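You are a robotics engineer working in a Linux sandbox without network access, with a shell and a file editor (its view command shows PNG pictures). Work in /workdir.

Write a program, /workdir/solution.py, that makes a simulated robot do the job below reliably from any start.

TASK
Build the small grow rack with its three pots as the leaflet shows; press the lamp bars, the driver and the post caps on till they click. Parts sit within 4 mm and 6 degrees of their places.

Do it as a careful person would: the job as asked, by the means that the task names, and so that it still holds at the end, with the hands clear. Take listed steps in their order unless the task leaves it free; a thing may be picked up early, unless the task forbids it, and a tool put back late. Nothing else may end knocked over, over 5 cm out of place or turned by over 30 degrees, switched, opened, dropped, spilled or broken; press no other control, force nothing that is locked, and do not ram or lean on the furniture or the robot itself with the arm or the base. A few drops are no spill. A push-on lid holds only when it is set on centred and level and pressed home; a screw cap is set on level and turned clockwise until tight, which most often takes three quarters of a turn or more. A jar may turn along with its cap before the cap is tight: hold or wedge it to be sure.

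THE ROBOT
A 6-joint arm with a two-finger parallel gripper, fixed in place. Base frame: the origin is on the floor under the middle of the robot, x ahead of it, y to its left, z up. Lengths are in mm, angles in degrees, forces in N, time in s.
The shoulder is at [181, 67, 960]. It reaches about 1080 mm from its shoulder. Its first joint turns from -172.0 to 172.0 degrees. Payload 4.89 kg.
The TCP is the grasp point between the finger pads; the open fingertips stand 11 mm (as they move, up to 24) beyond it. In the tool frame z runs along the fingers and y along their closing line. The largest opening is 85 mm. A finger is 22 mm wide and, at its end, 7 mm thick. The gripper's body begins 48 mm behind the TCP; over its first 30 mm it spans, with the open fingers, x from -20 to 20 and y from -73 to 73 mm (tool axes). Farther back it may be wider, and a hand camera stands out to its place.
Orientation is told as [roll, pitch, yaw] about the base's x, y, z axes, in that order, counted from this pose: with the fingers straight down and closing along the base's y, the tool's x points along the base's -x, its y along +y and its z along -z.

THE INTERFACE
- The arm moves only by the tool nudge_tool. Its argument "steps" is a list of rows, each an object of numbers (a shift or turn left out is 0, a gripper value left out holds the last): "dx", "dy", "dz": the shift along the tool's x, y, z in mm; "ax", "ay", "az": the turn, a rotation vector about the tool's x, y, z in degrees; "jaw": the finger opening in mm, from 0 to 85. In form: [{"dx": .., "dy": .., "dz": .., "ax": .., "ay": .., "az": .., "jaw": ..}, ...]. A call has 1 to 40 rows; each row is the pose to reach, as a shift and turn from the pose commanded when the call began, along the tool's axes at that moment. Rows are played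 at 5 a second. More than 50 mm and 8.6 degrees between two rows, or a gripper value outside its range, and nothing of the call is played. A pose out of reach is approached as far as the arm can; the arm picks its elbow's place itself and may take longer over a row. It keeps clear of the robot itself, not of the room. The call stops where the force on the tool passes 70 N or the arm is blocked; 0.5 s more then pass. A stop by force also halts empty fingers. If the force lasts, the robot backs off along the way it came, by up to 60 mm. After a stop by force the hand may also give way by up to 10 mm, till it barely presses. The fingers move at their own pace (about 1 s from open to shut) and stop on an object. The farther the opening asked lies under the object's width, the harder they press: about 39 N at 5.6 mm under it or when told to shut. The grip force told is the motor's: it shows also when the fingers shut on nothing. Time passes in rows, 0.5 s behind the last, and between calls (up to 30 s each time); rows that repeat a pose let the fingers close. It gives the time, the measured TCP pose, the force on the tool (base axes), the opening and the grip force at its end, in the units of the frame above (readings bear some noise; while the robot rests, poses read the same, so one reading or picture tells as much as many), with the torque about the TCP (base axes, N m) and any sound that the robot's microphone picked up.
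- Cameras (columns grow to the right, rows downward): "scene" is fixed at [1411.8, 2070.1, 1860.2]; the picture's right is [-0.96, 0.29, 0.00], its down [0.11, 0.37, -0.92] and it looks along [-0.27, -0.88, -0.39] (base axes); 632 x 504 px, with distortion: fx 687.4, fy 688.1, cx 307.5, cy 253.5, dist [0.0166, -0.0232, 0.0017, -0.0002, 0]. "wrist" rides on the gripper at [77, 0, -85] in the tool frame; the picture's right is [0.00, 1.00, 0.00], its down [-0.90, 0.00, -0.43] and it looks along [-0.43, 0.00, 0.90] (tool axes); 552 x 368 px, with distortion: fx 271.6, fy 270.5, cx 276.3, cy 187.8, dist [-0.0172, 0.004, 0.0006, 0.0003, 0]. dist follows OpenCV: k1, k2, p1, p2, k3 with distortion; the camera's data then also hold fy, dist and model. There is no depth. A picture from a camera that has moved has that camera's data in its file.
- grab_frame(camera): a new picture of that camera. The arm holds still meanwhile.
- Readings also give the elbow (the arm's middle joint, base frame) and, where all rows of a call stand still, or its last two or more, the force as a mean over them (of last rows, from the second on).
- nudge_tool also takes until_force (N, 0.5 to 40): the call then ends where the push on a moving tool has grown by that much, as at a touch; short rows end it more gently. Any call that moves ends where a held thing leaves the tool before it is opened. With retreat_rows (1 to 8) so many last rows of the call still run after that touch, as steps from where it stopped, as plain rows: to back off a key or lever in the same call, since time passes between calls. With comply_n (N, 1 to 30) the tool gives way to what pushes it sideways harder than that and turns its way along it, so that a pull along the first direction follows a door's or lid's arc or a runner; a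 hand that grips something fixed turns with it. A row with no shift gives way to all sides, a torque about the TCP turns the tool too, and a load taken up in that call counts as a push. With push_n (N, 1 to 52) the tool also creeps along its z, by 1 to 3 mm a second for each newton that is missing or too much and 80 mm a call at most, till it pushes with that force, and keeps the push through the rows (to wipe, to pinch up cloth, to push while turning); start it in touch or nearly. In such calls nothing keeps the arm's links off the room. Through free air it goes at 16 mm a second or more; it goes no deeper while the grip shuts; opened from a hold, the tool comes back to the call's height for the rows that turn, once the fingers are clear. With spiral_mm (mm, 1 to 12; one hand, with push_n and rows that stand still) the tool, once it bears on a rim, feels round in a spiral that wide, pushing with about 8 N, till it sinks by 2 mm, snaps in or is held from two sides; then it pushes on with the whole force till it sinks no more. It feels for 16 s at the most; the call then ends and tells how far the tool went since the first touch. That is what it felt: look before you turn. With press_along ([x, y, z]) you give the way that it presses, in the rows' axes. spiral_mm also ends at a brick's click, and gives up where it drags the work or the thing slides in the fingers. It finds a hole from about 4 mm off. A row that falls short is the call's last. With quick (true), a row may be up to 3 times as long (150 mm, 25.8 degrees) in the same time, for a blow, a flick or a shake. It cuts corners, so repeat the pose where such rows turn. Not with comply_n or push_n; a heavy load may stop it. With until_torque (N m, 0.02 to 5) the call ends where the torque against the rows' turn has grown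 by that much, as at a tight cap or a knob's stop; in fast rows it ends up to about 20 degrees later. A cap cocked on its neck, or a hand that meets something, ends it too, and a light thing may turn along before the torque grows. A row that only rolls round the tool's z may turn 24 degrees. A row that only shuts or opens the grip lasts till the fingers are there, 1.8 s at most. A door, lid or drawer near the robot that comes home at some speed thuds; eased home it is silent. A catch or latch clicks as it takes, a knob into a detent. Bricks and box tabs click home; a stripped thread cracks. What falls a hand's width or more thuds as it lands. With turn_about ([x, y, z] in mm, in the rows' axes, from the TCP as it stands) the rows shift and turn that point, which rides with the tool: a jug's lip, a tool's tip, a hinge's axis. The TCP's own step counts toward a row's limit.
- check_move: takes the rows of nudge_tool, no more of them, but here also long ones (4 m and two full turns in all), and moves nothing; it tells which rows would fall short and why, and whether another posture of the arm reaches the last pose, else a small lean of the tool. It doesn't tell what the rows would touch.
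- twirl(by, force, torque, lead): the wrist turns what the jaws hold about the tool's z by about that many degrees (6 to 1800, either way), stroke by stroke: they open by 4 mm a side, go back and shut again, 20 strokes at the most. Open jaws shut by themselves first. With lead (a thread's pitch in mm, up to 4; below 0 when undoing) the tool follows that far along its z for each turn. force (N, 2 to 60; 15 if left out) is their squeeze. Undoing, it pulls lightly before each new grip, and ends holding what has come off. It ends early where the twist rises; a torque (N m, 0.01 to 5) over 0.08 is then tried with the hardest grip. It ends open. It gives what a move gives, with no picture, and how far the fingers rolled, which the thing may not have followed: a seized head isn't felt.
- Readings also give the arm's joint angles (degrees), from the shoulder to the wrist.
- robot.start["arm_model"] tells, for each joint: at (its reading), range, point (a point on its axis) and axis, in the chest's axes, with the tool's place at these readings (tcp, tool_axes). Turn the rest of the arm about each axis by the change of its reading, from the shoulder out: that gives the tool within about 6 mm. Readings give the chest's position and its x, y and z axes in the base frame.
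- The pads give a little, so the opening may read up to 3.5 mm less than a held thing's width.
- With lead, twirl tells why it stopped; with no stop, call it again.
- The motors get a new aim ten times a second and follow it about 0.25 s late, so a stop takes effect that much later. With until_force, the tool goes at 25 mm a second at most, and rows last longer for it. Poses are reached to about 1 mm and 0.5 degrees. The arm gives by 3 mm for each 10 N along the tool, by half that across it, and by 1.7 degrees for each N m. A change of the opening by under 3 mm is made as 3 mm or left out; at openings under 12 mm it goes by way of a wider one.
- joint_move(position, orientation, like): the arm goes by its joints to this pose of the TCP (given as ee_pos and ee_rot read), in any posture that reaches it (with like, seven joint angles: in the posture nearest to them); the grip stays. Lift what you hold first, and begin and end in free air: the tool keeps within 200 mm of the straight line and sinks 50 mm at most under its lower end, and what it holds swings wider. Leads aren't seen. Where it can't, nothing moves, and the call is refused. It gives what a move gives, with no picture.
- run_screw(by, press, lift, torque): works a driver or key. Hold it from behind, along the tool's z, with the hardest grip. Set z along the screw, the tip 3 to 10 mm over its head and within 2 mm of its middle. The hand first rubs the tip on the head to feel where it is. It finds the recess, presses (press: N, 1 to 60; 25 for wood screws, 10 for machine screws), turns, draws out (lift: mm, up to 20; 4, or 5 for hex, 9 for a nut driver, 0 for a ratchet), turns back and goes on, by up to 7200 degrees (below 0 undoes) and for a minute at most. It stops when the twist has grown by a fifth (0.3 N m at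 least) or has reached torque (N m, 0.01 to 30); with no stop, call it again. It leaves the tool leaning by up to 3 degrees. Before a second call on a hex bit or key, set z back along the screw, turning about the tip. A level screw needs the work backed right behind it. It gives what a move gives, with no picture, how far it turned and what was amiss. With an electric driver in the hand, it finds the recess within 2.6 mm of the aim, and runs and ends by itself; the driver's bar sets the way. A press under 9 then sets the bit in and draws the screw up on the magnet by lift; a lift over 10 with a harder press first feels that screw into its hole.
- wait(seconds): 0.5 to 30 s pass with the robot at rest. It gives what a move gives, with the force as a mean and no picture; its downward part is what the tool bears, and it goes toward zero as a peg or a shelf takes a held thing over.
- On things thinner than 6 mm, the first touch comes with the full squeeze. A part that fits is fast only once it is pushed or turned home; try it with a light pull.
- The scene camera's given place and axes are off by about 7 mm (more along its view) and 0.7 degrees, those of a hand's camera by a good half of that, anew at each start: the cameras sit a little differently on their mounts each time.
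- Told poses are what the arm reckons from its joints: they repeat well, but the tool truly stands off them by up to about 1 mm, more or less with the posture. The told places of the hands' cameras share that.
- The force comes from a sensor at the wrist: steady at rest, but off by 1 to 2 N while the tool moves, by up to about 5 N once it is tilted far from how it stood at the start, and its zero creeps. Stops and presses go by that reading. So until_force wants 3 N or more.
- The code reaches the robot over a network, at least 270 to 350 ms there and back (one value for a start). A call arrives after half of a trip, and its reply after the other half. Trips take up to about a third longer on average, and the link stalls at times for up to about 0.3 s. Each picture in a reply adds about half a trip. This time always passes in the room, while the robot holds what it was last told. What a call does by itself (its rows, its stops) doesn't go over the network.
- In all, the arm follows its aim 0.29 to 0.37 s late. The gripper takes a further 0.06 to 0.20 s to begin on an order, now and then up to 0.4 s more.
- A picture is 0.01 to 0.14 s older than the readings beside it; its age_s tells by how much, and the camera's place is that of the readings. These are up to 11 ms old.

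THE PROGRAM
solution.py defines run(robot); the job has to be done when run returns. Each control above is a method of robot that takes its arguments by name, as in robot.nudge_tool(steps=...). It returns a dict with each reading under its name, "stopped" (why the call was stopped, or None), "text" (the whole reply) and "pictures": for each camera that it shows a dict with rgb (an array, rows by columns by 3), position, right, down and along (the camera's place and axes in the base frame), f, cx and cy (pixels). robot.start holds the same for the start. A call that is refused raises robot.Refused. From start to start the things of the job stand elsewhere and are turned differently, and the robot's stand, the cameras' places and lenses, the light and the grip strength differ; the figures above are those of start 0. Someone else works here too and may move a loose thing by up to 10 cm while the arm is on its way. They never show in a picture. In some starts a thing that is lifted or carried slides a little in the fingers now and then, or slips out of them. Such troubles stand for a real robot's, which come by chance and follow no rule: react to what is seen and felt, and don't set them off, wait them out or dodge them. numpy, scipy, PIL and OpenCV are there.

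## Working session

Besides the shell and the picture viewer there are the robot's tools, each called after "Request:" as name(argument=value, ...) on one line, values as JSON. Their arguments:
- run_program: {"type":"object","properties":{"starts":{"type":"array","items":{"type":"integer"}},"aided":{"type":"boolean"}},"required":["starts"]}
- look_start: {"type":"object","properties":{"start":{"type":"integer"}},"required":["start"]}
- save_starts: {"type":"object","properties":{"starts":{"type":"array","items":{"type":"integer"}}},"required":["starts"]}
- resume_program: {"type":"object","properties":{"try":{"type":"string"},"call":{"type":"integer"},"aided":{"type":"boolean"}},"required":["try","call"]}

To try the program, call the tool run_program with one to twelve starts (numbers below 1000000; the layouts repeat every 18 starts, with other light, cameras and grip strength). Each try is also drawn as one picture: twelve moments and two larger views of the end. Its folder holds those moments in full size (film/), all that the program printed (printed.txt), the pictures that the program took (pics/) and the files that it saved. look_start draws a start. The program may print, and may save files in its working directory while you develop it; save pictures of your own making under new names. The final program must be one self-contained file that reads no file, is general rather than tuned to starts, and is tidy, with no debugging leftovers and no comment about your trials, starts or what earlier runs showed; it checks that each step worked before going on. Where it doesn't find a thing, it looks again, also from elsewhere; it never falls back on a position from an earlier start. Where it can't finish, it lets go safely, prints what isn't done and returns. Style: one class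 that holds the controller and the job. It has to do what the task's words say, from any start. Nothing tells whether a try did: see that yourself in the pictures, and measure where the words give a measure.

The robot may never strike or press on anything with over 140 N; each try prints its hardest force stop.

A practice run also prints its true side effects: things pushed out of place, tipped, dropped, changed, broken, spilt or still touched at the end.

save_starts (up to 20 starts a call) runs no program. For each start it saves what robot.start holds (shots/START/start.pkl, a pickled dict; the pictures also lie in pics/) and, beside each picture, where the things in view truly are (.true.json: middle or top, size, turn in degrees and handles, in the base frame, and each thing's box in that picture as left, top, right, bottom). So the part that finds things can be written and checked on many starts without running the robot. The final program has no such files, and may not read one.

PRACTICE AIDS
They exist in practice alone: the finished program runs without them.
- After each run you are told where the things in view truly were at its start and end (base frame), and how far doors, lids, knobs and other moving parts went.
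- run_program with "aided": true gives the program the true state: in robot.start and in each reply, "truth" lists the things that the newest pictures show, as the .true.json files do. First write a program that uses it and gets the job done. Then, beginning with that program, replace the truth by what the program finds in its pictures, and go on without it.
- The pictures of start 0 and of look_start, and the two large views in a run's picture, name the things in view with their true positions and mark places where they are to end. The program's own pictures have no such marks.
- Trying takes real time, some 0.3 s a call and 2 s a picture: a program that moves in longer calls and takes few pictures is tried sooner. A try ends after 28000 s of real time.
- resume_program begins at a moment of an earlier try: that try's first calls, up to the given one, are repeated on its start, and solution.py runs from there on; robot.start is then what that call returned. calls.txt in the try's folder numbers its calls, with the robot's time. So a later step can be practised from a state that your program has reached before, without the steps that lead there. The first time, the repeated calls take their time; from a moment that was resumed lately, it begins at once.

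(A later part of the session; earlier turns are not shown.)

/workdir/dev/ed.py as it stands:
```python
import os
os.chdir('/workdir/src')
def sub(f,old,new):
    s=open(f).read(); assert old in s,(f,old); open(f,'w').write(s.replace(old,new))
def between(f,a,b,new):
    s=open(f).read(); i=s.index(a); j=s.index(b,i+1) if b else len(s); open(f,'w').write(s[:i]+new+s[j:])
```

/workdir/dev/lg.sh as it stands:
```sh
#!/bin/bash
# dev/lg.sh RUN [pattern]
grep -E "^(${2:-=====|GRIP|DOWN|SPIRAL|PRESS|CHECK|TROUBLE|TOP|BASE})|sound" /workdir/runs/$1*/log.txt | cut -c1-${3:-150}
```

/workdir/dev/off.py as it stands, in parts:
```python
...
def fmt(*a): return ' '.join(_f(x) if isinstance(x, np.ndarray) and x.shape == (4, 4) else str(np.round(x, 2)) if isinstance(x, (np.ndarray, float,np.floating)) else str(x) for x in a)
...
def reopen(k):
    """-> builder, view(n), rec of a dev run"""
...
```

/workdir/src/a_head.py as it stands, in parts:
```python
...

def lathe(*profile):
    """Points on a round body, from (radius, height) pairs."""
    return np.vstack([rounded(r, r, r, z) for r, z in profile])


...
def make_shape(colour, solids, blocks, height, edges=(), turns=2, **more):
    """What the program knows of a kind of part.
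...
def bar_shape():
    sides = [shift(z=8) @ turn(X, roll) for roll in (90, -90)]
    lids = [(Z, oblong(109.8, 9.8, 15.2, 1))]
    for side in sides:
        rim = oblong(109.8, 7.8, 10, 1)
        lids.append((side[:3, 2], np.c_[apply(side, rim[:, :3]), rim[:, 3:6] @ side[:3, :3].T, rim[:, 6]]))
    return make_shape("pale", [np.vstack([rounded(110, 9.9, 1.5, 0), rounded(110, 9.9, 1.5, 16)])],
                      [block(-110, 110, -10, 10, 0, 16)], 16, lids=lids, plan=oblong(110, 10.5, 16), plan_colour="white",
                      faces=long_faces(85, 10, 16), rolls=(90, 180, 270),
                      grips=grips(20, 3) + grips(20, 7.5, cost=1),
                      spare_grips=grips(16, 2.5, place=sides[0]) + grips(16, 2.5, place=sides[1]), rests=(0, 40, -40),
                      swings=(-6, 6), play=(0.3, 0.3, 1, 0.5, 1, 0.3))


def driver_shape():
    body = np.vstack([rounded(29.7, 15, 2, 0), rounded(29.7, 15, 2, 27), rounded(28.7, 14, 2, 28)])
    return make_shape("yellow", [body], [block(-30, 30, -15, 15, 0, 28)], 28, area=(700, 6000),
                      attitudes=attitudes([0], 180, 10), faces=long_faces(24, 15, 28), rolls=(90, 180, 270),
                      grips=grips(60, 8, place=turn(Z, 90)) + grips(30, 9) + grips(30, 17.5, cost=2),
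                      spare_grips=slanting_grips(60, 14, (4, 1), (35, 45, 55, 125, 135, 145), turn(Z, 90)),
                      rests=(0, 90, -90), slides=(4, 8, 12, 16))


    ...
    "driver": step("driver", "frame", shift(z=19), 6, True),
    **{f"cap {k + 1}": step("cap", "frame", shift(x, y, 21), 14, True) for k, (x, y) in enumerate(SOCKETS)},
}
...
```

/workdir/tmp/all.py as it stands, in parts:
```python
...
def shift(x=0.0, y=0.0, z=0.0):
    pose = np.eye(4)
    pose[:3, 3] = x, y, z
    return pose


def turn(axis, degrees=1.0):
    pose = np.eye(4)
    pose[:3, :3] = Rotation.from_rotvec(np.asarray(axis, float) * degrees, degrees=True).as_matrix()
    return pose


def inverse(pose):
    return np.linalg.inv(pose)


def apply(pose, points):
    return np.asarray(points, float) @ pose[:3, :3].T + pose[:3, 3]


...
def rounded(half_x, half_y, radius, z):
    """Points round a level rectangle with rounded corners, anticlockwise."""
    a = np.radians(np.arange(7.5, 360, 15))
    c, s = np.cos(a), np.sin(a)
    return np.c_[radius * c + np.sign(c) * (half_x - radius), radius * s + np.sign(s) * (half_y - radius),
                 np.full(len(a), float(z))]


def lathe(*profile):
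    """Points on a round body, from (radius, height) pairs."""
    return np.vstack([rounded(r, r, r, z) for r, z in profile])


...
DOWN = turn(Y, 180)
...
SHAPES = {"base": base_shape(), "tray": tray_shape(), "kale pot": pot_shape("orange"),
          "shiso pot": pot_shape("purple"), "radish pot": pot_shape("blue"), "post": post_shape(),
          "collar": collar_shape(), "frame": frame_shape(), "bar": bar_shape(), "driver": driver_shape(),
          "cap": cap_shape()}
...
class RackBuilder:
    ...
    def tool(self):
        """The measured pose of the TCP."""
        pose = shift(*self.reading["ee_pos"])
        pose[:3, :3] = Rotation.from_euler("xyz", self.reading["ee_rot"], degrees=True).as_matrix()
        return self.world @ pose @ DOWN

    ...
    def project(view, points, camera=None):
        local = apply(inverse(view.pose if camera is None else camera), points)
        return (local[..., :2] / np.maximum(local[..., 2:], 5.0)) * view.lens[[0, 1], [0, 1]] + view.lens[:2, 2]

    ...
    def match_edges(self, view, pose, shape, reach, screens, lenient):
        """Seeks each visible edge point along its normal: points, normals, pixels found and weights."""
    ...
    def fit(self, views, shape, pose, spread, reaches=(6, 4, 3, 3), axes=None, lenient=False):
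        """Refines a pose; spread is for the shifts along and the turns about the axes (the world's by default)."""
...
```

```bash
cd /workdir && cat dev/off.py dev/crop.py dev/fits.py && dev/lg.sh 020_start13 '=====|GRIP driver|DOWN driver|PRESS driver|CHECK driver|TROUBLE|FINGER|PLAN|INSPECT driver' 170 | sed -n '/===== driver/,/===== cap/p'
```

```text
import sys,glob,pickle,time
sys.path.insert(0,'/workdir/dev')
import geo
src=''.join(open(f).read() for f in sorted(glob.glob('/workdir/src/[a-y]_*.py')))
exec(compile(src,'/workdir/tmp/all.py','exec')); open('/workdir/tmp/all.py','w').write(src)
def _f(T): return f"[{T[0,3]:.1f} {T[1,3]:.1f} {T[2,3]:.1f}|{' '.join('%.1f' % a for a in Rotation.from_matrix(T[:3,:3]).as_euler('xyz', degrees=True))}]"
def fmt(*a): return ' '.join(_f(x) if isinstance(x, np.ndarray) and x.shape == (4, 4) else str(np.round(x, 2)) if isinstance(x, (np.ndarray, float,np.floating)) else str(x) for x in a)
VERB=[0]
def dbg(*a):
    if VERB[0]: print(fmt(*a))
NM={'drip tray':'tray','tapered collar':'collar','lamp frame':'frame','lamp bar':'bar','clip-on driver':'driver','chrome post':'post','post cap':'cap'}
def load(n):
    d=pickle.load(open(f'/workdir/data/s{n}.pkl','rb')); st=pickle.load(open(f'/workdir/shots/{n}/start.pkl','rb'))
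    b=RackBuilder(SimpleNamespace(start=st))
    vs=[b.make_view(s['pic'],85) for s in d]
    for v,s in zip(vs,d): v.name=s['name']
    b.balance_colours(vs[:4])
    o=d[4]['o']; c=o+(-215*geo.U+130*geo.V); W=shift(c[0],c[1],748)@turn(Z,-135)
    b.world=inverse(W); b.finger_margin=7
    for v in vs: b.develop(v)
    b.fit_mount(vs[5:8]+vs[9:13],0.2); b.fit_mount(vs[5:8]+vs[9:13],0.2)
    for v in vs: b.develop(v)
    tr={}
    for t in d[4]['all']+[t for s in d for t in (s['truth'] or [])]:
        tr[(t['name'],tuple(t['centre']))]=t
    truth=[SimpleNamespace(name=NM.get(t['name'],t['name']),c=apply(b.world,t['centre']),yaw=(t['yaw']+135+180)%360-180,tilt=t['tilt'],z=np.array(t['foot_top_z'])-748) for t in tr.values()]
    b.uncharted=[]
    return b,vs,truth
def mosaic(b,vs,z,area=(-560,560,-300,260),cell=1.0,img=None):
    acc=0;w=0
    for v in vs:
        im,ok=b.from_above(v,v.rgb if img is None else img(v),area,z,cell)
        x,y=np.meshgrid(np.arange(area[0],area[1],cell),np.arange(area[2],area[3],cell))
        k=ok/(1+((x-v.pose[0,3])**2+(y-v.pose[1,3])**2)/100**2)**4
        acc=acc+im.reshape(*k.shape,-1)*k[...,None]; w=w+k[...,None]
    return np.clip(acc/(w+1e-12),0,255).astype(np.uint8)[::-1,:,::-1]
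def overlay(b,v,items,scale=2):
    im=cv2.resize(np.clip(v.rgb,0,255).astype(np.uint8)[:,:,::-1],None,fx=scale,fy=scale,interpolation=cv2.INTER_CUBIC).copy()
    for shape,pose in items:
        pts=b.outline(v,pose,shape)[0]
        for p in (b.project(v,apply(pose,pts))+.5)*scale-.5:
            if abs(p).max()<5000: cv2.circle(im,tuple(np.round(p).astype(int)),1 if scale>1 else 0,(0,0,255),-1)
    return im
def crop(b,v,items,centre,half,size=300):
    c=b.project(v,np.array(centre,float)); r=half*v.lens[0,0]/np.linalg.norm(v.pose[:3,3]-centre); s=size/2/r
    M=np.array([[s,0,size/2-s*c[0]],[0,s,size/2-s*c[1]]])
    im=cv2.warpAffine(np.clip((v.rgb/255)**.75*255,0,255).astype(np.uint8)[:,:,::-1].copy(),M,(size,size),flags=cv2.INTER_CUBIC)
    for shape,pose in items:
        for p in b.project(v,apply(pose,b.outline(v,pose,shape)[0]))@M[:,:2].T+M[:,2]:
            if abs(p).max()<5000: cv2.circle(im,tuple(np.round(p).astype(int)),1,(0,0,255),-1)
    return im
import json
def run_dir(k):
    return sorted(glob.glob(f'/workdir/runs/{k}*' if '_' in str(k) or str(k).isdigit() else k))[-1]
def reopen(k):
    """-> builder, view(n), rec of a dev run"""
    d=run_dir(k); R=pickle.load(open(d+'/rec.pkl','rb')); st=pickle.load(open('/workdir/shots/0/start.pkl','rb'))
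    b=RackBuilder(SimpleNamespace(start=st)); b.mount=R['mount']; b.links=R['links']; b.world=R['world']; b.finger_margin=7
    b.background=R['background']; b.uncharted=[]; cache={}
    def view(n,state=False):
        op,W,b.mount_error,b.gain,parts,held=R['views'][n]; b.world=W
        b.parts=[SimpleNamespace(name=a,shape=SHAPES[a],pose=p,built_in=c,grip=None) for a,p,c in parts]
        if n not in cache:
            f=sorted(glob.glob(d+'/pics/*_wrist.json'),key=lambda f:int(f.split('/')[-1].split('_')[0]))[1+sorted(R['views']).index(n)]
            p=json.load(open(f)); p['rgb']=cv2.imread(f[:-4]+'png')[:,:,::-1].copy()
            cache[n]=b.make_view(p,op); cache[n].n=n; cache[n].held=held
        return cache[n]
    return b,view,R
# dev/crop.py RUN "n:x,y,z,half[:shape:yaw:roll];..." [size cols] : crops round world points, optional overlay
exec(open('dev/off.py').read())
b,view,R=reopen(sys.argv[1]); size=int(sys.argv[3]) if len(sys.argv)>3 else 400; ims=[]
for w in sys.argv[2].split(';'):
    p=w.split(':'); v=view(int(p[0])); x,y,z,h=map(float,p[1].split(','))
    it=[]
    if len(p)>2:
        sh=SHAPES[p[2]]; q=list(map(float,p[3].split(','))); it=[(sh,shift(*q[:3])@turn(Z,q[3])@turn(X,q[4] if len(q)>4 else 0))]
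    ims.append(crop(b,v,it,np.array([x,y,z]),h,size))
geo.sheet(ims,int(sys.argv[4]) if len(sys.argv)>4 else 3)
# dev/fits.py RUN "n1,n2,.." [size cols]: the last fit that used each picture, as a crop ("n!" = whole picture)
exec(open('dev/off.py').read())
b,view,R=reopen(sys.argv[1]); size=int(sys.argv[3]) if len(sys.argv)>3 else 260; ims=[]
for w in sys.argv[2].split(','):
    n=int(w.strip('!')); v=view(n); fs=[f for f in R['fits'] if n in f[1]]
    it=[(SHAPES[fs[-1][2]],fs[-1][4])] if fs else [(SHAPES[v.held[0]],v.tool@v.held[1])] if v.held else []
    if '!' in w or not it: im=overlay(b,v,it,1)
    else:
        sh,P=it[0]; im=crop(b,v,it,apply(P,sh.middle if sh.height<100 else 150*Z),max(np.ptp(sh.hull[:,0])*.6,min(sh.height,60))+8,size)
    cv2.putText(im,f"{n} {fs[-1][5]:.2f}" if fs else str(n),(3,14),0,.5,(0,255,255),1); ims.append(im)
geo.sheet(ims,int(sys.argv[4]) if len(sys.argv)>4 else 5)
===== driver [-0.3 -0.3 163.5|-0.0 -0.0 0.1]
INSPECT driver [209.8 70.1 -0.3|-0.0 -0.0 90.0]
PLAN 2.73 [-0.0 -0.0 26.8|180.0 0.0 -90.0] [209.8 70.1 -0.3|-0.0 -0.0 90.0] [-0.3 -0.3 163.5|-0.0 -0.0 0.1] 76 76
GRIP driver [-0.63  0.11 -0.16] [ 0.04 -0.31 -0.06] [ 0.63  0.19  0.15  0.21 -0.05]
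GRIP driver [-1.87  0.13  4.19] [ 0.01 -1.06 -0.1 ] [0.64 0.81 0.33 0.31 0.31]
DOWN driver [0.2 0.0 4.1|0.3 0.0 -0.1]
PRESS driver [0.2 1.7 -1.7|1.0 0.0 -0.1] False
CHECK driver [-0.3 -0.3 163.5|-0.0 -0.0 0.1] [-1.0 0.8 165.1|-0.0 -0.0 -0.2] 0.64 [-1.0 -1.5 166.3|-6.4 -0.0 -0.0] 0.91
TROUBLE the driver doesn't sit in its place
===== driver [-0.3 -0.3 163.5|-0.0 -0.0 0.1]
INSPECT driver [-0.9 -2.4 166.2|-10.1 -0.3 -0.0]
PLAN 2.36 [-0.0 -2.6 28.1|180.0 8.0 -90.0] [-0.9 -2.4 166.2|-10.1 -0.3 -0.0] [-0.3 -0.3 163.5|-0.0 -0.0 0.1] 76 76
GRIP driver [-0.17  0.2  -0.54] [-0.08 -0.04  0.08] [0.57 0.35 0.27 0.26 0.09]
GRIP driver [-0.21  0.17 -0.51] [-0.08 -0.05  0.08] [0.54 0.28 0.27 0.18 0.14]
DOWN driver [-0.0 0.6 4.9|-0.0 -0.1 0.1]
GRIP driver [ 1.41  0.19 -1.65] [-0.11 13.25  0.05] [0.56 0.3  0.36 0.47 0.44 0.82 0.86]
DOWN driver [-0.0 -0.0 6.1|-0.0 -0.0 -0.3]
GRIP driver [-4.7  -0.36  0.9 ] [ -0.19 -13.15   0.28] [0.55 0.64 0.56 0.47 0.46 0.82 0.7 ]
DOWN driver [0.9 0.8 2.1|0.3 0.0 0.3]
PRESS driver [0.6 2.3 -0.7|1.0 0.1 0.3] False
CHECK driver [-0.3 -0.3 163.5|-0.0 -0.0 0.1] [-1.0 0.8 164.6|0.0 -0.0 -0.6] 0.91 [-1.0 1.4 164.9|2.4 -0.4 -0.7] 0.95
FINGER driver [-1.0 1.6 216.5|-179.6 0.1 -0.8] True
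===== cap [134.6 61.9 165.6|-0.0 -0.0 0.1]
```

```bash
cd /workdir && awk '/===== driver/,/===== cap/' runs/020_start13/log.txt | grep -E "pic|DOWN|PRESS|GRIP" | cut -c1-110 | head -40
```

```text
  #400 pic
  #402 pic
  #404 pic
  #407 pic
  #412 pic
GRIP driver [-0.63  0.11 -0.16] [ 0.04 -0.31 -0.06] [ 0.63  0.19  0.15  0.21 -0.05]
  #414 pic
GRIP driver [-1.87  0.13  4.19] [ 0.01 -1.06 -0.1 ] [0.64 0.81 0.33 0.31 0.31]
DOWN driver [0.2 0.0 4.1|0.3 0.0 -0.1]
PRESS driver [0.2 1.7 -1.7|1.0 0.0 -0.1] False
  #422 pic
  #424 pic
  #428 pic
  #430 pic
  #432 pic
  #434 pic
  #436 pic
  #438 pic
  #440 pic
  #442 pic
  #445 pic
  #450 pic
GRIP driver [-0.17  0.2  -0.54] [-0.08 -0.04  0.08] [0.57 0.35 0.27 0.26 0.09]
  #452 pic
GRIP driver [-0.21  0.17 -0.51] [-0.08 -0.05  0.08] [0.54 0.28 0.27 0.18 0.14]
DOWN driver [-0.0 0.6 4.9|-0.0 -0.1 0.1]
  #456 pic
GRIP driver [ 1.41  0.19 -1.65] [-0.11 13.25  0.05] [0.56 0.3  0.36 0.47 0.44 0.82 0.86]
DOWN driver [-0.0 -0.0 6.1|-0.0 -0.0 -0.3]
  #460 pic
GRIP driver [-4.7  -0.36  0.9 ] [ -0.19 -13.15   0.28] [0.55 0.64 0.56 0.47 0.46 0.82 0.7 ]
DOWN driver [0.9 0.8 2.1|0.3 0.0 0.3]
PRESS driver [0.6 2.3 -0.7|1.0 0.1 0.3] False
  #468 pic
  #470 pic
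```

```bash
cd /workdir && python3 dev/crop.py 020_start13 "400:210,70,14,45;402:210,70,14,45;404:210,70,14,45;422:0,0,175,50;424:0,0,175,50;432:0,0,175,50" 420 3
```

```text
(no output)
```

View /workdir/tmp/a.png

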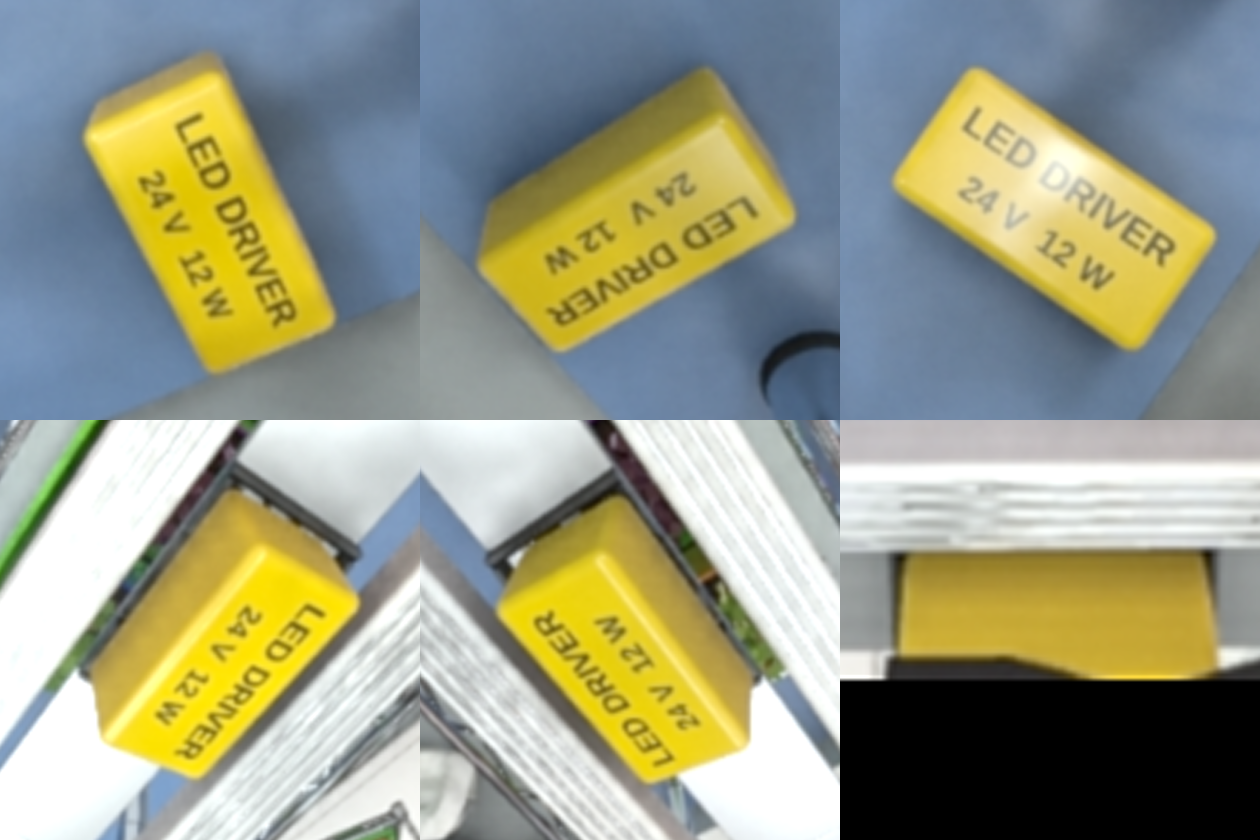

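```bash
cd /workdir && ls dev runs | tr '\n' ' '; echo; awk '/===== driver/,/===== cap/' runs/020_start13/log.txt | grep -E "^  #4(0[5-9]|1[0-9]|20)" | cut -c1-170; sed -n '414,418p' runs/020_start13/calls.txt | cut -c1-300; ls runs/020_start13
```

```text
dev: ba.py base.py build.sh crop.py det.py ed.py fits.py geo.py job.py job_post.py lay.py lg.sh m1.py m2.py meas.py off.py show.py tail.py  runs: 002_start1 003_start0 004_start0 005_start6 006_start0 006_start1 006_start2 006_start3 006_start4 006_start5 006_start6 006_start7 006_start8 007_start10 007_start11 007_start12 007_start13 007_start14 007_start15 007_start16 007_start17 007_start9 008_start6 009_start6 010_start3 011_start3 012_start3 013_start3 014_start3 015_start12 016_start12 017_start12 018_start12 019_start12 020_start1 020_start12 020_start13 
  #405 t988.7 n2  [237.1 90.3 62.0|-0.1 25.6 34.9] w 76.0 g 0.1 F [-0.1 -0.1 -0.3]
  #406 t994.5 n24  [210.0 70.0 86.2|0.0 -0.1 179.9] w 76.0 g 0.1 F [ 1.3 -1.3 -0.4]
  #407 pic
  #408 t996.5 n2  [210.2 70.4 68.2|0.0 -0.1 179.8] w 76.0 g 0.2 F [ 0.9 -0.5 -0.2]
  #409 t999.6 n11 {'until_force': 6} [209.6 69.8 26.2|0.1 -0.1 179.8] w 76.0 g 0.1 F [ 0.6 -0.6 -0.2]
  #410 t1001.4 n2  [210.0 70.2 26.5|0.0 -0.1 179.8] w 60.1 g 35.6 F [ 0.8 -0.7 -0.5]
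  #411 t1003.8 n7  [210.1 70.0 66.4|0.0 -0.1 179.8] w 60.1 g 35.1 F [ 1.  -1.  -1.5]
  #412 pic
  #413 t1010.1 n23  [-1.0 -1.8 220.9|-0.1 0.0 90.4] w 60.1 g 35.4 F [ 1.  -0.3 -0.9]
  #414 pic
  #415 t1012.3 n3  [-0.5 -2.5 205.7|-0.0 0.7 89.9] w 60.1 g 35.4 F [ 0.8 -0.7 -0.7]
  #416 t1015.0 n13 {'until_force': 6} [0.0 -1.9 198.7|-0.0 0.8 89.9] w 60.1 g 35.4 F [ 0.7 -0.6  0.2] stopped in row 9: FORCE; 
  #417 t1020.4 n21 {'until_force': 35} [0.0 -0.6 192.9|-0.0 0.1 89.9] w 60.1 g 35.6 F [ 0.6  0.1 27.5]
  #418 t1023.1 n2  [-0.7 0.2 193.2|-0.0 0.1 89.9] w 76.0 g 0.0 F [ 0.6 -1.1 -0.7]
  #419 t1025.5 n7  [-0.0 -1.5 238.3|-0.2 1.1 89.9] w 76.0 g 0.0 F [ 0.4 -0.5 -0.5]
  #420 t1027.0 n2  [-0.0 -1.4 238.3|-0.2 1.1 89.9] w 84.8 g 0.1 F [ 0.6 -0.3 -0.6]
414 1010.5 s grab_frame
415 1012.3 s nudge_tool
416 1015.0 s nudge_tool
417 1020.4 s nudge_tool
418 1023.1 s nudge_tool
calls.txt
film
film.png
log.txt
pics
printed.txt
rec.pkl
solution.py
```

```bash
cd /workdir && cat > tmp/drv.py <<'E'
exec(open('dev/off.py').read())
def solid(hx,hy,h,r):
    rows=[]
    for a in (0,30,60,90):
        ins=r*(1-np.cos(np.radians(a))); dz=r*(1-np.sin(np.radians(a)))
        rows+= [rounded(hx-ins,hy-ins,max(r-ins,0.01),dz), rounded(hx-ins,hy-ins,max(r-ins,0.01),h-dz)]
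    return np.vstack(rows)
b,view,R=reopen('020_start13')
vs=[view(n) for n in (400,402,404,407)]
P=shift(209.8,70.1,-0.3)@turn(Z,90)
for hx,hy,h,r in [(29.7,15,28,0.5),(30,15,28,1.5),(30,15,28,2),(30,15,28,2.5),(30,15,28,3),(30,15,28,4),(30,15,27,2.5),(30,15,26,2.5),(30,15.5,28,2.5),(30,14.5,28,2.5),(30,15,29,2.5)]:
    sh=SimpleNamespace(**vars(SHAPES['driver'])); sh.solids=[solid(hx,hy,h,r)]
    view(400)
    p,met=b.fit(vs,sh,P,(2,2,2,.05,.05,2),(4,3,2,2),np.eye(4))
    res=[]
    for v in vs:
        pts,nm,px,w=b.match_edges(v,p,sh,2,None,False)
        m=np.sum((b.project(v,apply(p,pts))-px)*nm,1); res.append((np.average(m,weights=w),np.sqrt(np.average(m**2,weights=w))))
    out=[]
    for n in (412,414,450,452):
        v=view(n); T=inverse(shift(0,0,26.8)@turn(Z,90)@DOWN)
        nom=v.held[1]
        q,m=b.fit([v],sh,v.tool@nom,(0.3,0.3,0.5,0.3,0.5,0.3),(5,3,3),v.tool,True)
        out+= [(inverse(v.tool)@q)[:3,3]-nom[:3,3],m]
    print(hx,hy,h,r,fmt(p,met,np.array(res).ravel()),'|',fmt(*out))
E
python3 tmp/drv.py
```

```text
29.7 15 28 0.5 [209.8 70.2 -1.4|-0.0 -0.0 89.9] 0.8 [0.26 0.54 0.38 0.77 0.06 0.39 0.51 0.87] | [-0.67  0.07 -0.74] 0.51 [0.34 0.01 0.58] 0.62 [-0.07  0.01 -0.11] 0.55 [ 0.07 -0.03  0.39] 0.51
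30 15 28 1.5 [209.7 70.2 -0.7|0.0 -0.0 89.9] 0.9 [0.25 0.53 0.47 0.68 0.14 0.33 0.44 0.57] | [-0.55  0.05  0.02] 0.77 [0.53 0.03 0.91] 0.64 [-0.63  0.1  -0.31] 0.75 [-0.5  -0.03  0.19] 0.78
30 15 28 2 [209.7 70.1 -0.3|0.0 0.0 90.0] 0.95 [0.16 0.47 0.33 0.48 0.1  0.28 0.31 0.43] | [-0.45  0.14  0.02] 0.87 [0.4  0.07 2.09] 0.92 [-0.76  0.16 -0.49] 0.97 [-0.59  0.07  0.03] 0.96
30 15 28 2.5 [209.7 70.1 0.0|-0.0 -0.0 90.0] 0.96 [0.09 0.37 0.17 0.3  0.02 0.21 0.13 0.26] | [-0.31  0.15  0.02] 0.94 [0.6  0.15 1.95] 1.0 [-0.68  0.24 -0.78] 1.0 [-0.51  0.14 -0.25] 1.0
30 15 28 3 [209.8 70.1 0.3|-0.0 0.0 90.0] 0.96 [ 0.01  0.32  0.    0.19 -0.04  0.19 -0.08  0.24] | [-0.1   0.21 -0.21] 0.97 [0.81 0.17 1.65] 1.0 [-0.46  0.28 -1.11] 1.0 [-0.29  0.18 -0.63] 1.0
30 15 28 4 [209.9 70.1 1.2|-0.0 0.0 90.0] 0.93 [-0.08  0.34 -0.3   0.53 -0.14  0.29 -0.4   0.63] | [ 0.3  0.1 -0.6] 0.93 [1.04 0.13 0.99] 0.92 [-0.08  0.11 -1.6 ] 0.94 [ 0.1   0.12 -1.23] 0.98
30 15 27 2.5 [209.8 70.1 0.9|-0.0 0.0 90.0] 0.95 [ 0.05  0.36  0.01  0.29 -0.    0.23 -0.04  0.33] | [-0.13  0.15 -0.71] 0.95 [0.75 0.14 1.16] 1.0 [-0.51  0.2  -1.71] 1.0 [-0.36  0.1  -1.23] 1.0
30 15 26 2.5 [209.8 70.1 1.8|-0.0 0.0 90.0] 0.95 [ 0.01  0.36 -0.15  0.42 -0.01  0.23 -0.23  0.5 ] | [-0.03  0.16 -1.09] 0.85 [0.67 0.11 0.42] 0.91 [-0.66  0.21 -0.88] 0.54 [-0.33  0.07 -1.81] 0.9
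30 15.5 28 2.5 [209.5 70.2 -0.8|0.0 -0.0 89.7] 0.86 [0.33 0.82 0.41 0.65 0.44 0.74 0.35 0.58] | [-0.56  0.1   0.06] 0.8 [0.51 0.03 0.8 ] 0.64 [-0.7   0.18 -0.42] 0.84 [-0.55  0.07  0.09] 0.84
30 14.5 28 2.5 [209.9 70.1 0.6|0.0 0.0 90.0] 0.94 [-0.3   0.48 -0.11  0.45 -0.43  0.67 -0.19  0.49] | [ 0.17  0.2  -0.43] 0.95 [0.99 0.14 1.42] 1.0 [-0.3   0.28 -1.26] 0.99 [-0.13  0.17 -0.78] 1.0
30 15 29 2.5 [209.7 70.1 -0.9|0.0 0.0 89.9] 0.95 [0.12 0.39 0.33 0.45 0.03 0.2  0.28 0.37] | [-0.37  0.18  0.32] 0.8 [0.75 0.13 1.12] 0.64 [-0.51  0.21  0.04] 0.85 [-0.38  0.15  0.5 ] 0.88
```

```bash
cd /workdir && awk '/===== bar/,/===== driver/' runs/020_start13/log.txt | grep -E "pic|DOWN|PRESS|GRIP|INSP|HOVER" | cut -c1-110 | tr '\n' ';' ; echo; awk '/===== cap/,/cpu/' runs/020_start13/log.txt | grep -E "pic|DOWN|PRESS|GRIP|INSP|HOVER|TROU|=====|FING|CHECK" | cut -c1-110 | tr '\n' ';'
```

```text
  #356 pic;  #358 pic;  #360 pic;INSPECT bar [0.1 -129.9 7.1|0.0 -0.0 -0.0];  #363 pic;HOVER bar [0.1 -129.9 7.1|-0.0 0.0 180.0] [1.2 -129.7 7.1|-0.0 0.0 180.0] 0.97;  #368 pic;GRIP bar [ 0.01  0.32 -0.47] [0.08 0.07 0.13] [1.   0.88 0.88 0.6 ];  #370 pic;GRIP bar [ 0.    0.23 -0.45] [0.06 0.03 0.09] [0.95 0.82 0.82 0.72];DOWN bar [0.0 0.4 2.4|0.0 -0.1 0.1];PRESS bar [0.3 1.9 0.9|0.5 -0.0 0.1] True;  #378 pic;  #380 pic;  #382 pic;INSPECT bar [0.2 -184.6 6.6|0.0 0.0 -0.0];  #385 pic;HOVER bar [0.2 -184.6 6.6|-0.0 -0.0 180.0] [0.2 -184.9 6.7|0.0 0.0 180.0] 0.96;  #390 pic;GRIP bar [ 0.04  0.32 -0.81] [0.07 0.3  0.05] [0.99 0.87 0.87 0.59];  #392 pic;GRIP bar [-0.    0.38 -0.12] [ 0.12 -0.01  0.14] [0.92 0.81 0.81 0.68];DOWN bar [-0.1 0.5 1.6|-0.1 -0.2 -0.0];PRESS bar [-0.1 2.1 -0.2|0.7 -0.2 -0.0] True;
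===== cap [134.6 61.9 165.6|-0.0 -0.0 0.1];  #477 pic;  #479 pic;  #481 pic;INSPECT cap [155.1 -150.6 0.1|-0.0 0.0 -0.1];  #484 pic;HOVER cap [155.1 -150.6 0.1|0.0 0.0 89.9] [155.1 -150.7 0.1|0.0 0.0 89.9] 0.93;  #489 pic;GRIP cap [-0.22  0.13 -0.41] [-0.   -0.03  0.  ] [ 1.    0.88 -0.12 -0.12];  #491 pic;GRIP cap [-0.36  0.07 -0.77] [-0.   -0.03  0.  ] [ 0.94 -0.   -0.12  0.13];DOWN cap [0.4 -0.2 4.2|-0.1 -0.1 -0.1];PRESS cap [1.8 0.7 -3.4|0.2 -0.6 -0.1] True;===== cap [134.8 -62.1 165.6|-0.0 -0.0 0.1];  #499 pic;  #501 pic;  #503 pic;INSPECT cap [253.9 -221.6 0.0|0.0 0.0 1.9];  #506 pic;HOVER cap [253.9 -221.6 0.0|0.0 -0.0 91.9] [254.0 -222.0 0.0|0.0 -0.0 91.9] 0.96;  #511 pic;GRIP cap [-0.23  0.12 -0.47] [-0.01 -0.02  0.  ] [ 1.    0.88 -0.12 -0.12];  #513 pic;GRIP cap [-0.2  -0.   -0.38] [ 0.   -0.02 -0.  ] [ 0.95  0.76 -0.12  0.17];DOWN cap [0.4 -0.4 5.1|-0.1 -0.0 -0.2];PRESS cap [1.2 -1.6 -4.3|-0.5 -0.4 -0.2] True;===== cap [-135.4 61.5 165.4|-0.0 -0.0 0.1];  #521 pic;  #523 pic;  #525 pic;INSPECT cap [-176.0 -40.0 -0.1|-0.0 -0.0 1.2];  #528 pic;HOVER cap [-176.0 -40.0 -0.1|-0.0 -0.0 1.2] [-175.9 -39.8 -0.1|-0.0 -0.0 1.2] 0.75;TROUBLE the fingers met something on their way to the cap;  #535 pic;  #537 pic;  #539 pic;  #541 pic;  #543 pic;===== cap [-135.4 61.5 165.4|-0.0 -0.0 0.1];  #545 pic;  #547 pic;  #549 pic;INSPECT cap [-176.1 -39.8 -0.1|-0.0 -0.0 0.1];  #552 pic;HOVER cap [-176.1 -39.8 -0.1|-0.0 -0.0 0.1] [-176.1 -39.7 -0.1|-0.0 -0.0 0.1] 0.74;  #557 pic;GRIP cap [-0.43  0.04 -0.88] [ 0.   -0.02 -0.  ] [ 0.97 -0.12 -0.12 -0.12];  #559 pic;GRIP cap [-0.4   0.03 -0.82] [ 0.   -0.02 -0.  ] [ 0.94 -0.12 -0.12  0.09];DOWN cap [0.0 -0.7 5.1|0.2 -0.0 -0.2];PRESS cap [0.9 -1.0 -2.5|-0.1 -0.8 -0.2] True;===== cap [-135.2 -62.5 165.5|-0.0 -0.0 0.1];  #567 pic;  #569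 pic;  #571 pic;INSPECT cap [-190.8 -213.7 -0.0|-0.0 0.0 4.4];  #574 pic;HOVER cap [-190.8 -213.7 -0.0|-0.0 0.0 19.4] [-191.1 -213.6 -0.1|-0.0 -0.0 19.4] 0.88;  #579 pic;GRIP cap [-0.39  0.07 -0.76] [-0.   -0.04  0.  ] [ 0.98  0.83 -0.12 -0.12];  #581 pic;GRIP cap [-0.31  0.02 -0.66] [ 0.   -0.02 -0.  ] [ 0.97  0.73 -0.12 -0.12];DOWN cap [0.1 0.5 5.2|0.1 -0.0 -0.2];PRESS cap [0.8 0.9 -3.4|0.4 -0.2 -0.2] True;  #589 pic;
```

```bash
cd /workdir && cat > tmp/drv.py <<'E'
exec(open('dev/off.py').read())
def solid(hx,hy,h,r):
    rows=[]
    for a in (0,30,60,90):
        ins=r*(1-np.cos(np.radians(a))); dz=r*(1-np.sin(np.radians(a)))
        rows+= [rounded(hx-ins,hy-ins,max(r-ins,0.01),dz), rounded(hx-ins,hy-ins,max(r-ins,0.01),h-dz)]
    return np.vstack(rows)
b,view,R=reopen('020_start13')
def test(name,pics,P,solids,hands,**kw):
    vs=[view(n) for n in pics]
    sh=SimpleNamespace(**{**vars(SHAPES[name]),**kw}); sh.solids=solids
    view(pics[0])
    p,met=b.fit(vs,sh,P,(2,2,2,.05,.05,2),(4,3,2,2),np.eye(4))
    res=[]
    for v in vs:
        pts,nm,px,w=b.match_edges(v,p,sh,2,None,False)
        m=np.sum((b.project(v,apply(p,pts))-px)*nm,1); res.append((np.average(m,weights=w),np.sqrt(np.average(m**2,weights=w))))
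    out=[]
    for n in hands:
        v=view(n); nom=v.held[1]
        q,m=b.fit([v],sh,v.tool@nom,sh.play,(5,3,3),v.tool,True)
        out+= [(inverse(v.tool)@q)[:3,3]-nom[:3,3],m]
    return fmt(p,met,np.array(res).ravel(),'|',*out)
for a in [(110,9.9,16,.1),(110,10,16,1),(110,10,16,1.5),(110,10,16,2),(110,10,16,3),(110,10,15,1.5)]:
    print(a,test('bar',(356,358,360),shift(0.1,-129.9,7.1),[solid(*a)],(368,390),lids=()))
for r,h,c,c0 in [(9.8,17.3,1.5,0),(10,17,1.5,0),(10,17,2,0.5),(10,17,2.5,0.5),(10,18,3,0.5),(10,17,3,1),(9.8,17,2,0.5),(9.8,18,3,0.5)]:
    s=lathe((r-c0,0),(r,c0),(r,h-c),(r-c*.13,h-c/2),(r-c/2,h-c*.13),(r-c,h))
    print(r,h,c,c0,test('cap',(477,479,481),shift(155.1,-150.6,0.1),[s],(489,511,579)))
E
python3 tmp/drv.py; python3 dev/crop.py 020_start13 "477:155,-150.6,8,18;479:155,-150.6,8,18;356:-95,-130,15,25" 360 3
```

```text
(110, 9.9, 16, 0.1) [0.2 -129.9 6.7|0.0 -0.0 -0.0] 0.95 [ 0.38  0.47  0.33  0.39 -0.06  0.16] | [-0.02  0.27 -0.11] 0.99 [ 0.01  0.29 -0.41] 0.99
(110, 10, 16, 1) [0.2 -129.9 7.1|0.0 -0.0 -0.0] 0.96 [0.2  0.27 0.19 0.28 0.03 0.16] | [-0.02  0.32 -0.11] 0.99 [ 0.01  0.33 -0.46] 0.99
(110, 10, 16, 1.5) [0.2 -130.0 7.4|0.0 -0.0 -0.0] 0.96 [ 0.07  0.17  0.06  0.21 -0.01  0.16] | [-0.01  0.36 -0.32] 1.0 [ 0.02  0.37 -0.67] 0.99
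(110, 10, 16, 2) [0.2 -130.0 7.6|-0.0 -0.0 -0.0] 0.96 [-0.08  0.17 -0.07  0.22 -0.06  0.2 ] | [ 0.    0.4  -0.54] 0.99 [ 0.03  0.41 -0.89] 0.99
(110, 10, 16, 3) [0.2 -130.0 8.2|-0.0 -0.0 -0.0] 0.95 [-0.35  0.43 -0.33  0.43 -0.12  0.27] | [ 0.03  0.47 -1.06] 0.99 [ 0.05  0.48 -1.32] 0.99
(110, 10, 15, 1.5) [0.2 -130.0 8.1|-0.0 -0.0 -0.0] 0.96 [-0.09  0.18 -0.07  0.21 -0.06  0.23] | [ 0.02  0.44 -0.77] 1.0 [ 0.05  0.44 -1.08] 0.99
9.8 17.3 1.5 0 [155.1 -150.6 0.0|-0.0 0.0 0.1] 0.93 [ 0.01  0.32 -0.01  0.3   0.13  0.48] | [-0.15  0.1  -0.21] 1.0 [-0.17  0.1  -0.25] 1.0 [-0.36  0.07 -0.65] 0.99
10 17 1.5 0 [155.1 -150.6 0.0|0.0 0.0 0.1] 0.91 [0.23 0.43 0.16 0.34 0.38 0.54] | [-0.19  0.07 -0.25] 0.96 [-0.2   0.08 -0.28] 0.95 [-0.37  0.06 -0.68] 0.94
10 17 2 0.5 [155.1 -150.6 0.2|-0.0 0.0 0.0] 0.9 [0.06 0.39 0.01 0.37 0.45 0.67] | [-0.19  0.09 -0.34] 1.0 [-0.21  0.15 -0.4 ] 1.0 [-0.37  0.06 -0.72] 0.99
10 17 2.5 0.5 [155.1 -150.6 0.5|-0.0 0.0 0.2] 0.92 [-0.    0.41 -0.06  0.4   0.38  0.57] | [-0.2   0.1  -0.43] 1.0 [-0.24  0.07 -0.51] 1.0 [-0.39  0.05 -0.76] 0.95
10 18 3 0.5 [155.1 -150.6 0.0|-0.0 0.0 0.1] 0.91 [0.12 0.4  0.07 0.35 0.38 0.57] | [-0.14  0.1  -0.2 ] 1.0 [-0.18  0.13 -0.26] 1.0 [-0.33  0.09 -0.61] 0.99
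10 17 3 1 [155.2 -150.6 0.6|-0.0 -0.0 0.2] 0.91 [-0.2   0.53 -0.16  0.55  0.32  0.54] | [-0.16  0.04 -0.43] 0.96 [-0.19  0.05 -0.48] 0.95 [-0.32  0.03 -0.67] 0.77
9.8 17 2 0.5 [155.2 -150.7 0.4|-0.0 0.0 -0.2] 0.93 [-0.23  0.44 -0.2   0.44  0.11  0.49] | [-0.15  0.12 -0.38] 1.0 [-0.19  0.09 -0.44] 1.0 [-0.32  0.04 -0.69] 0.93
9.8 18 3 0.5 [155.1 -150.6 0.2|-0.0 0.0 -0.0] 0.94 [-0.17  0.43 -0.23  0.35  0.12  0.56] | [-0.13  0.11 -0.29] 1.0 [-0.15  0.07 -0.34] 1.0 [-0.33  0.09 -0.68] 0.99
```

View /workdir/tmp/a.png

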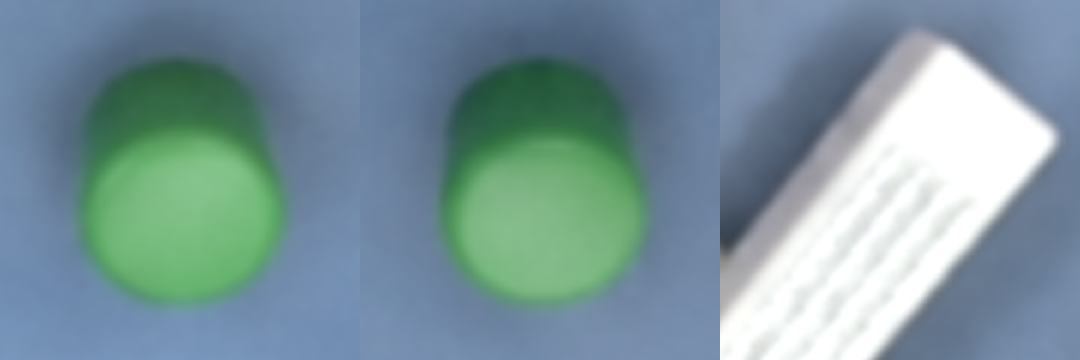

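```bash
cd /workdir && cat dev/job_post.py | head -30; python3 - <<'E'
exec(open('dev/ed.py').read())
sub('a_head.py','''def lathe(*profile):''','''def pillow(half_x, half_y, height, radius):
    """Points on a box that is rounded all over."""
    insets = [(radius * (1 - np.cos(a)), radius * (1 - np.sin(a))) for a in np.radians([0, 45, 90])]
    return np.vstack([rounded(half_x - side, half_y - side, radius - side, z)[::2]
                      for side, up in insets for z in (up, height - up)])


def lathe(*profile):''')
sub('a_head.py','''[np.vstack([rounded(110, 9.9, 1.5, 0), rounded(110, 9.9, 1.5, 16)])]''','[pillow(110, 10, 16, 1.1)]')
sub('a_head.py','''    body = np.vstack([rounded(29.7, 15, 2, 0), rounded(29.7, 15, 2, 27), rounded(28.7, 14, 2, 28)])
    return make_shape("yellow", [body], ''','''    return make_shape("yellow", [pillow(30, 15, 28, 2.6)], ''')
sub('a_head.py','z)[::2]\n','z)\n')
sub('a_head.py','shift(x, y, 21), 14, True','shift(x, y, 24.5), 10.5, True')
E
```

```text
def job(b, rec):
    b.calibrate(); b.survey()
    part = [p for p in b.parts if p.name == 'post' and abs(p.pose[1, 3] + 65) < 3][0]
    goal = shift(135, -62, 6)
    plan = b.plan(part, part.shape.grips, [goal], 50)
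    b.review_grip = lambda: None
    b.pick(part, plan, [])
    G = inverse(part.grip)
    b.travel(shift(z=50) @ plan.end @ G)
    def down(dx, dy):
        b.move(shift(dx, dy, 32) @ plan.end @ G, step=10)
        b.feel(-38 * Z, 6, 1.5)
        h = b.height_over(goal)
        dbg('DOWN', dx, dy, inverse(goal) @ b.tool @ part.grip, b.force, b.reading['torque'])
        return h
    def up():
        b.move(shift(z=34 - b.height_over(goal)) @ b.aim, step=8)
    def regrip():
        h = down(0, 0)
        if h < 20:
            b.set_jaw(18); b.move(plan.end @ G, step=5); b.set_jaw(0)
        up()
    regrip()
    for dx, dy in [(1, 0), (2, 0), (3, 0), (4, 0), (6, 0), (-1, 0), (-2, 0), (-3, 0), (-4, 0), (-6, 0),
                   (0, 1), (0, 2), (0, 3), (0, 4), (0, 6), (0, -1), (0, -2), (0, -3), (0, -4), (0, -6)]:
        down(dx, dy); up(); regrip()
    down(0, 0); b.let_go(28)
    b.set_jaw(85)
    views = b.look_round(np.array([135, -62, 24.]), 20, (35, 145))
    dbg('BASE', *b.fit(views, b.base.shape, b.base.pose, (2, 2, .2, .05, .05, 1)))
```

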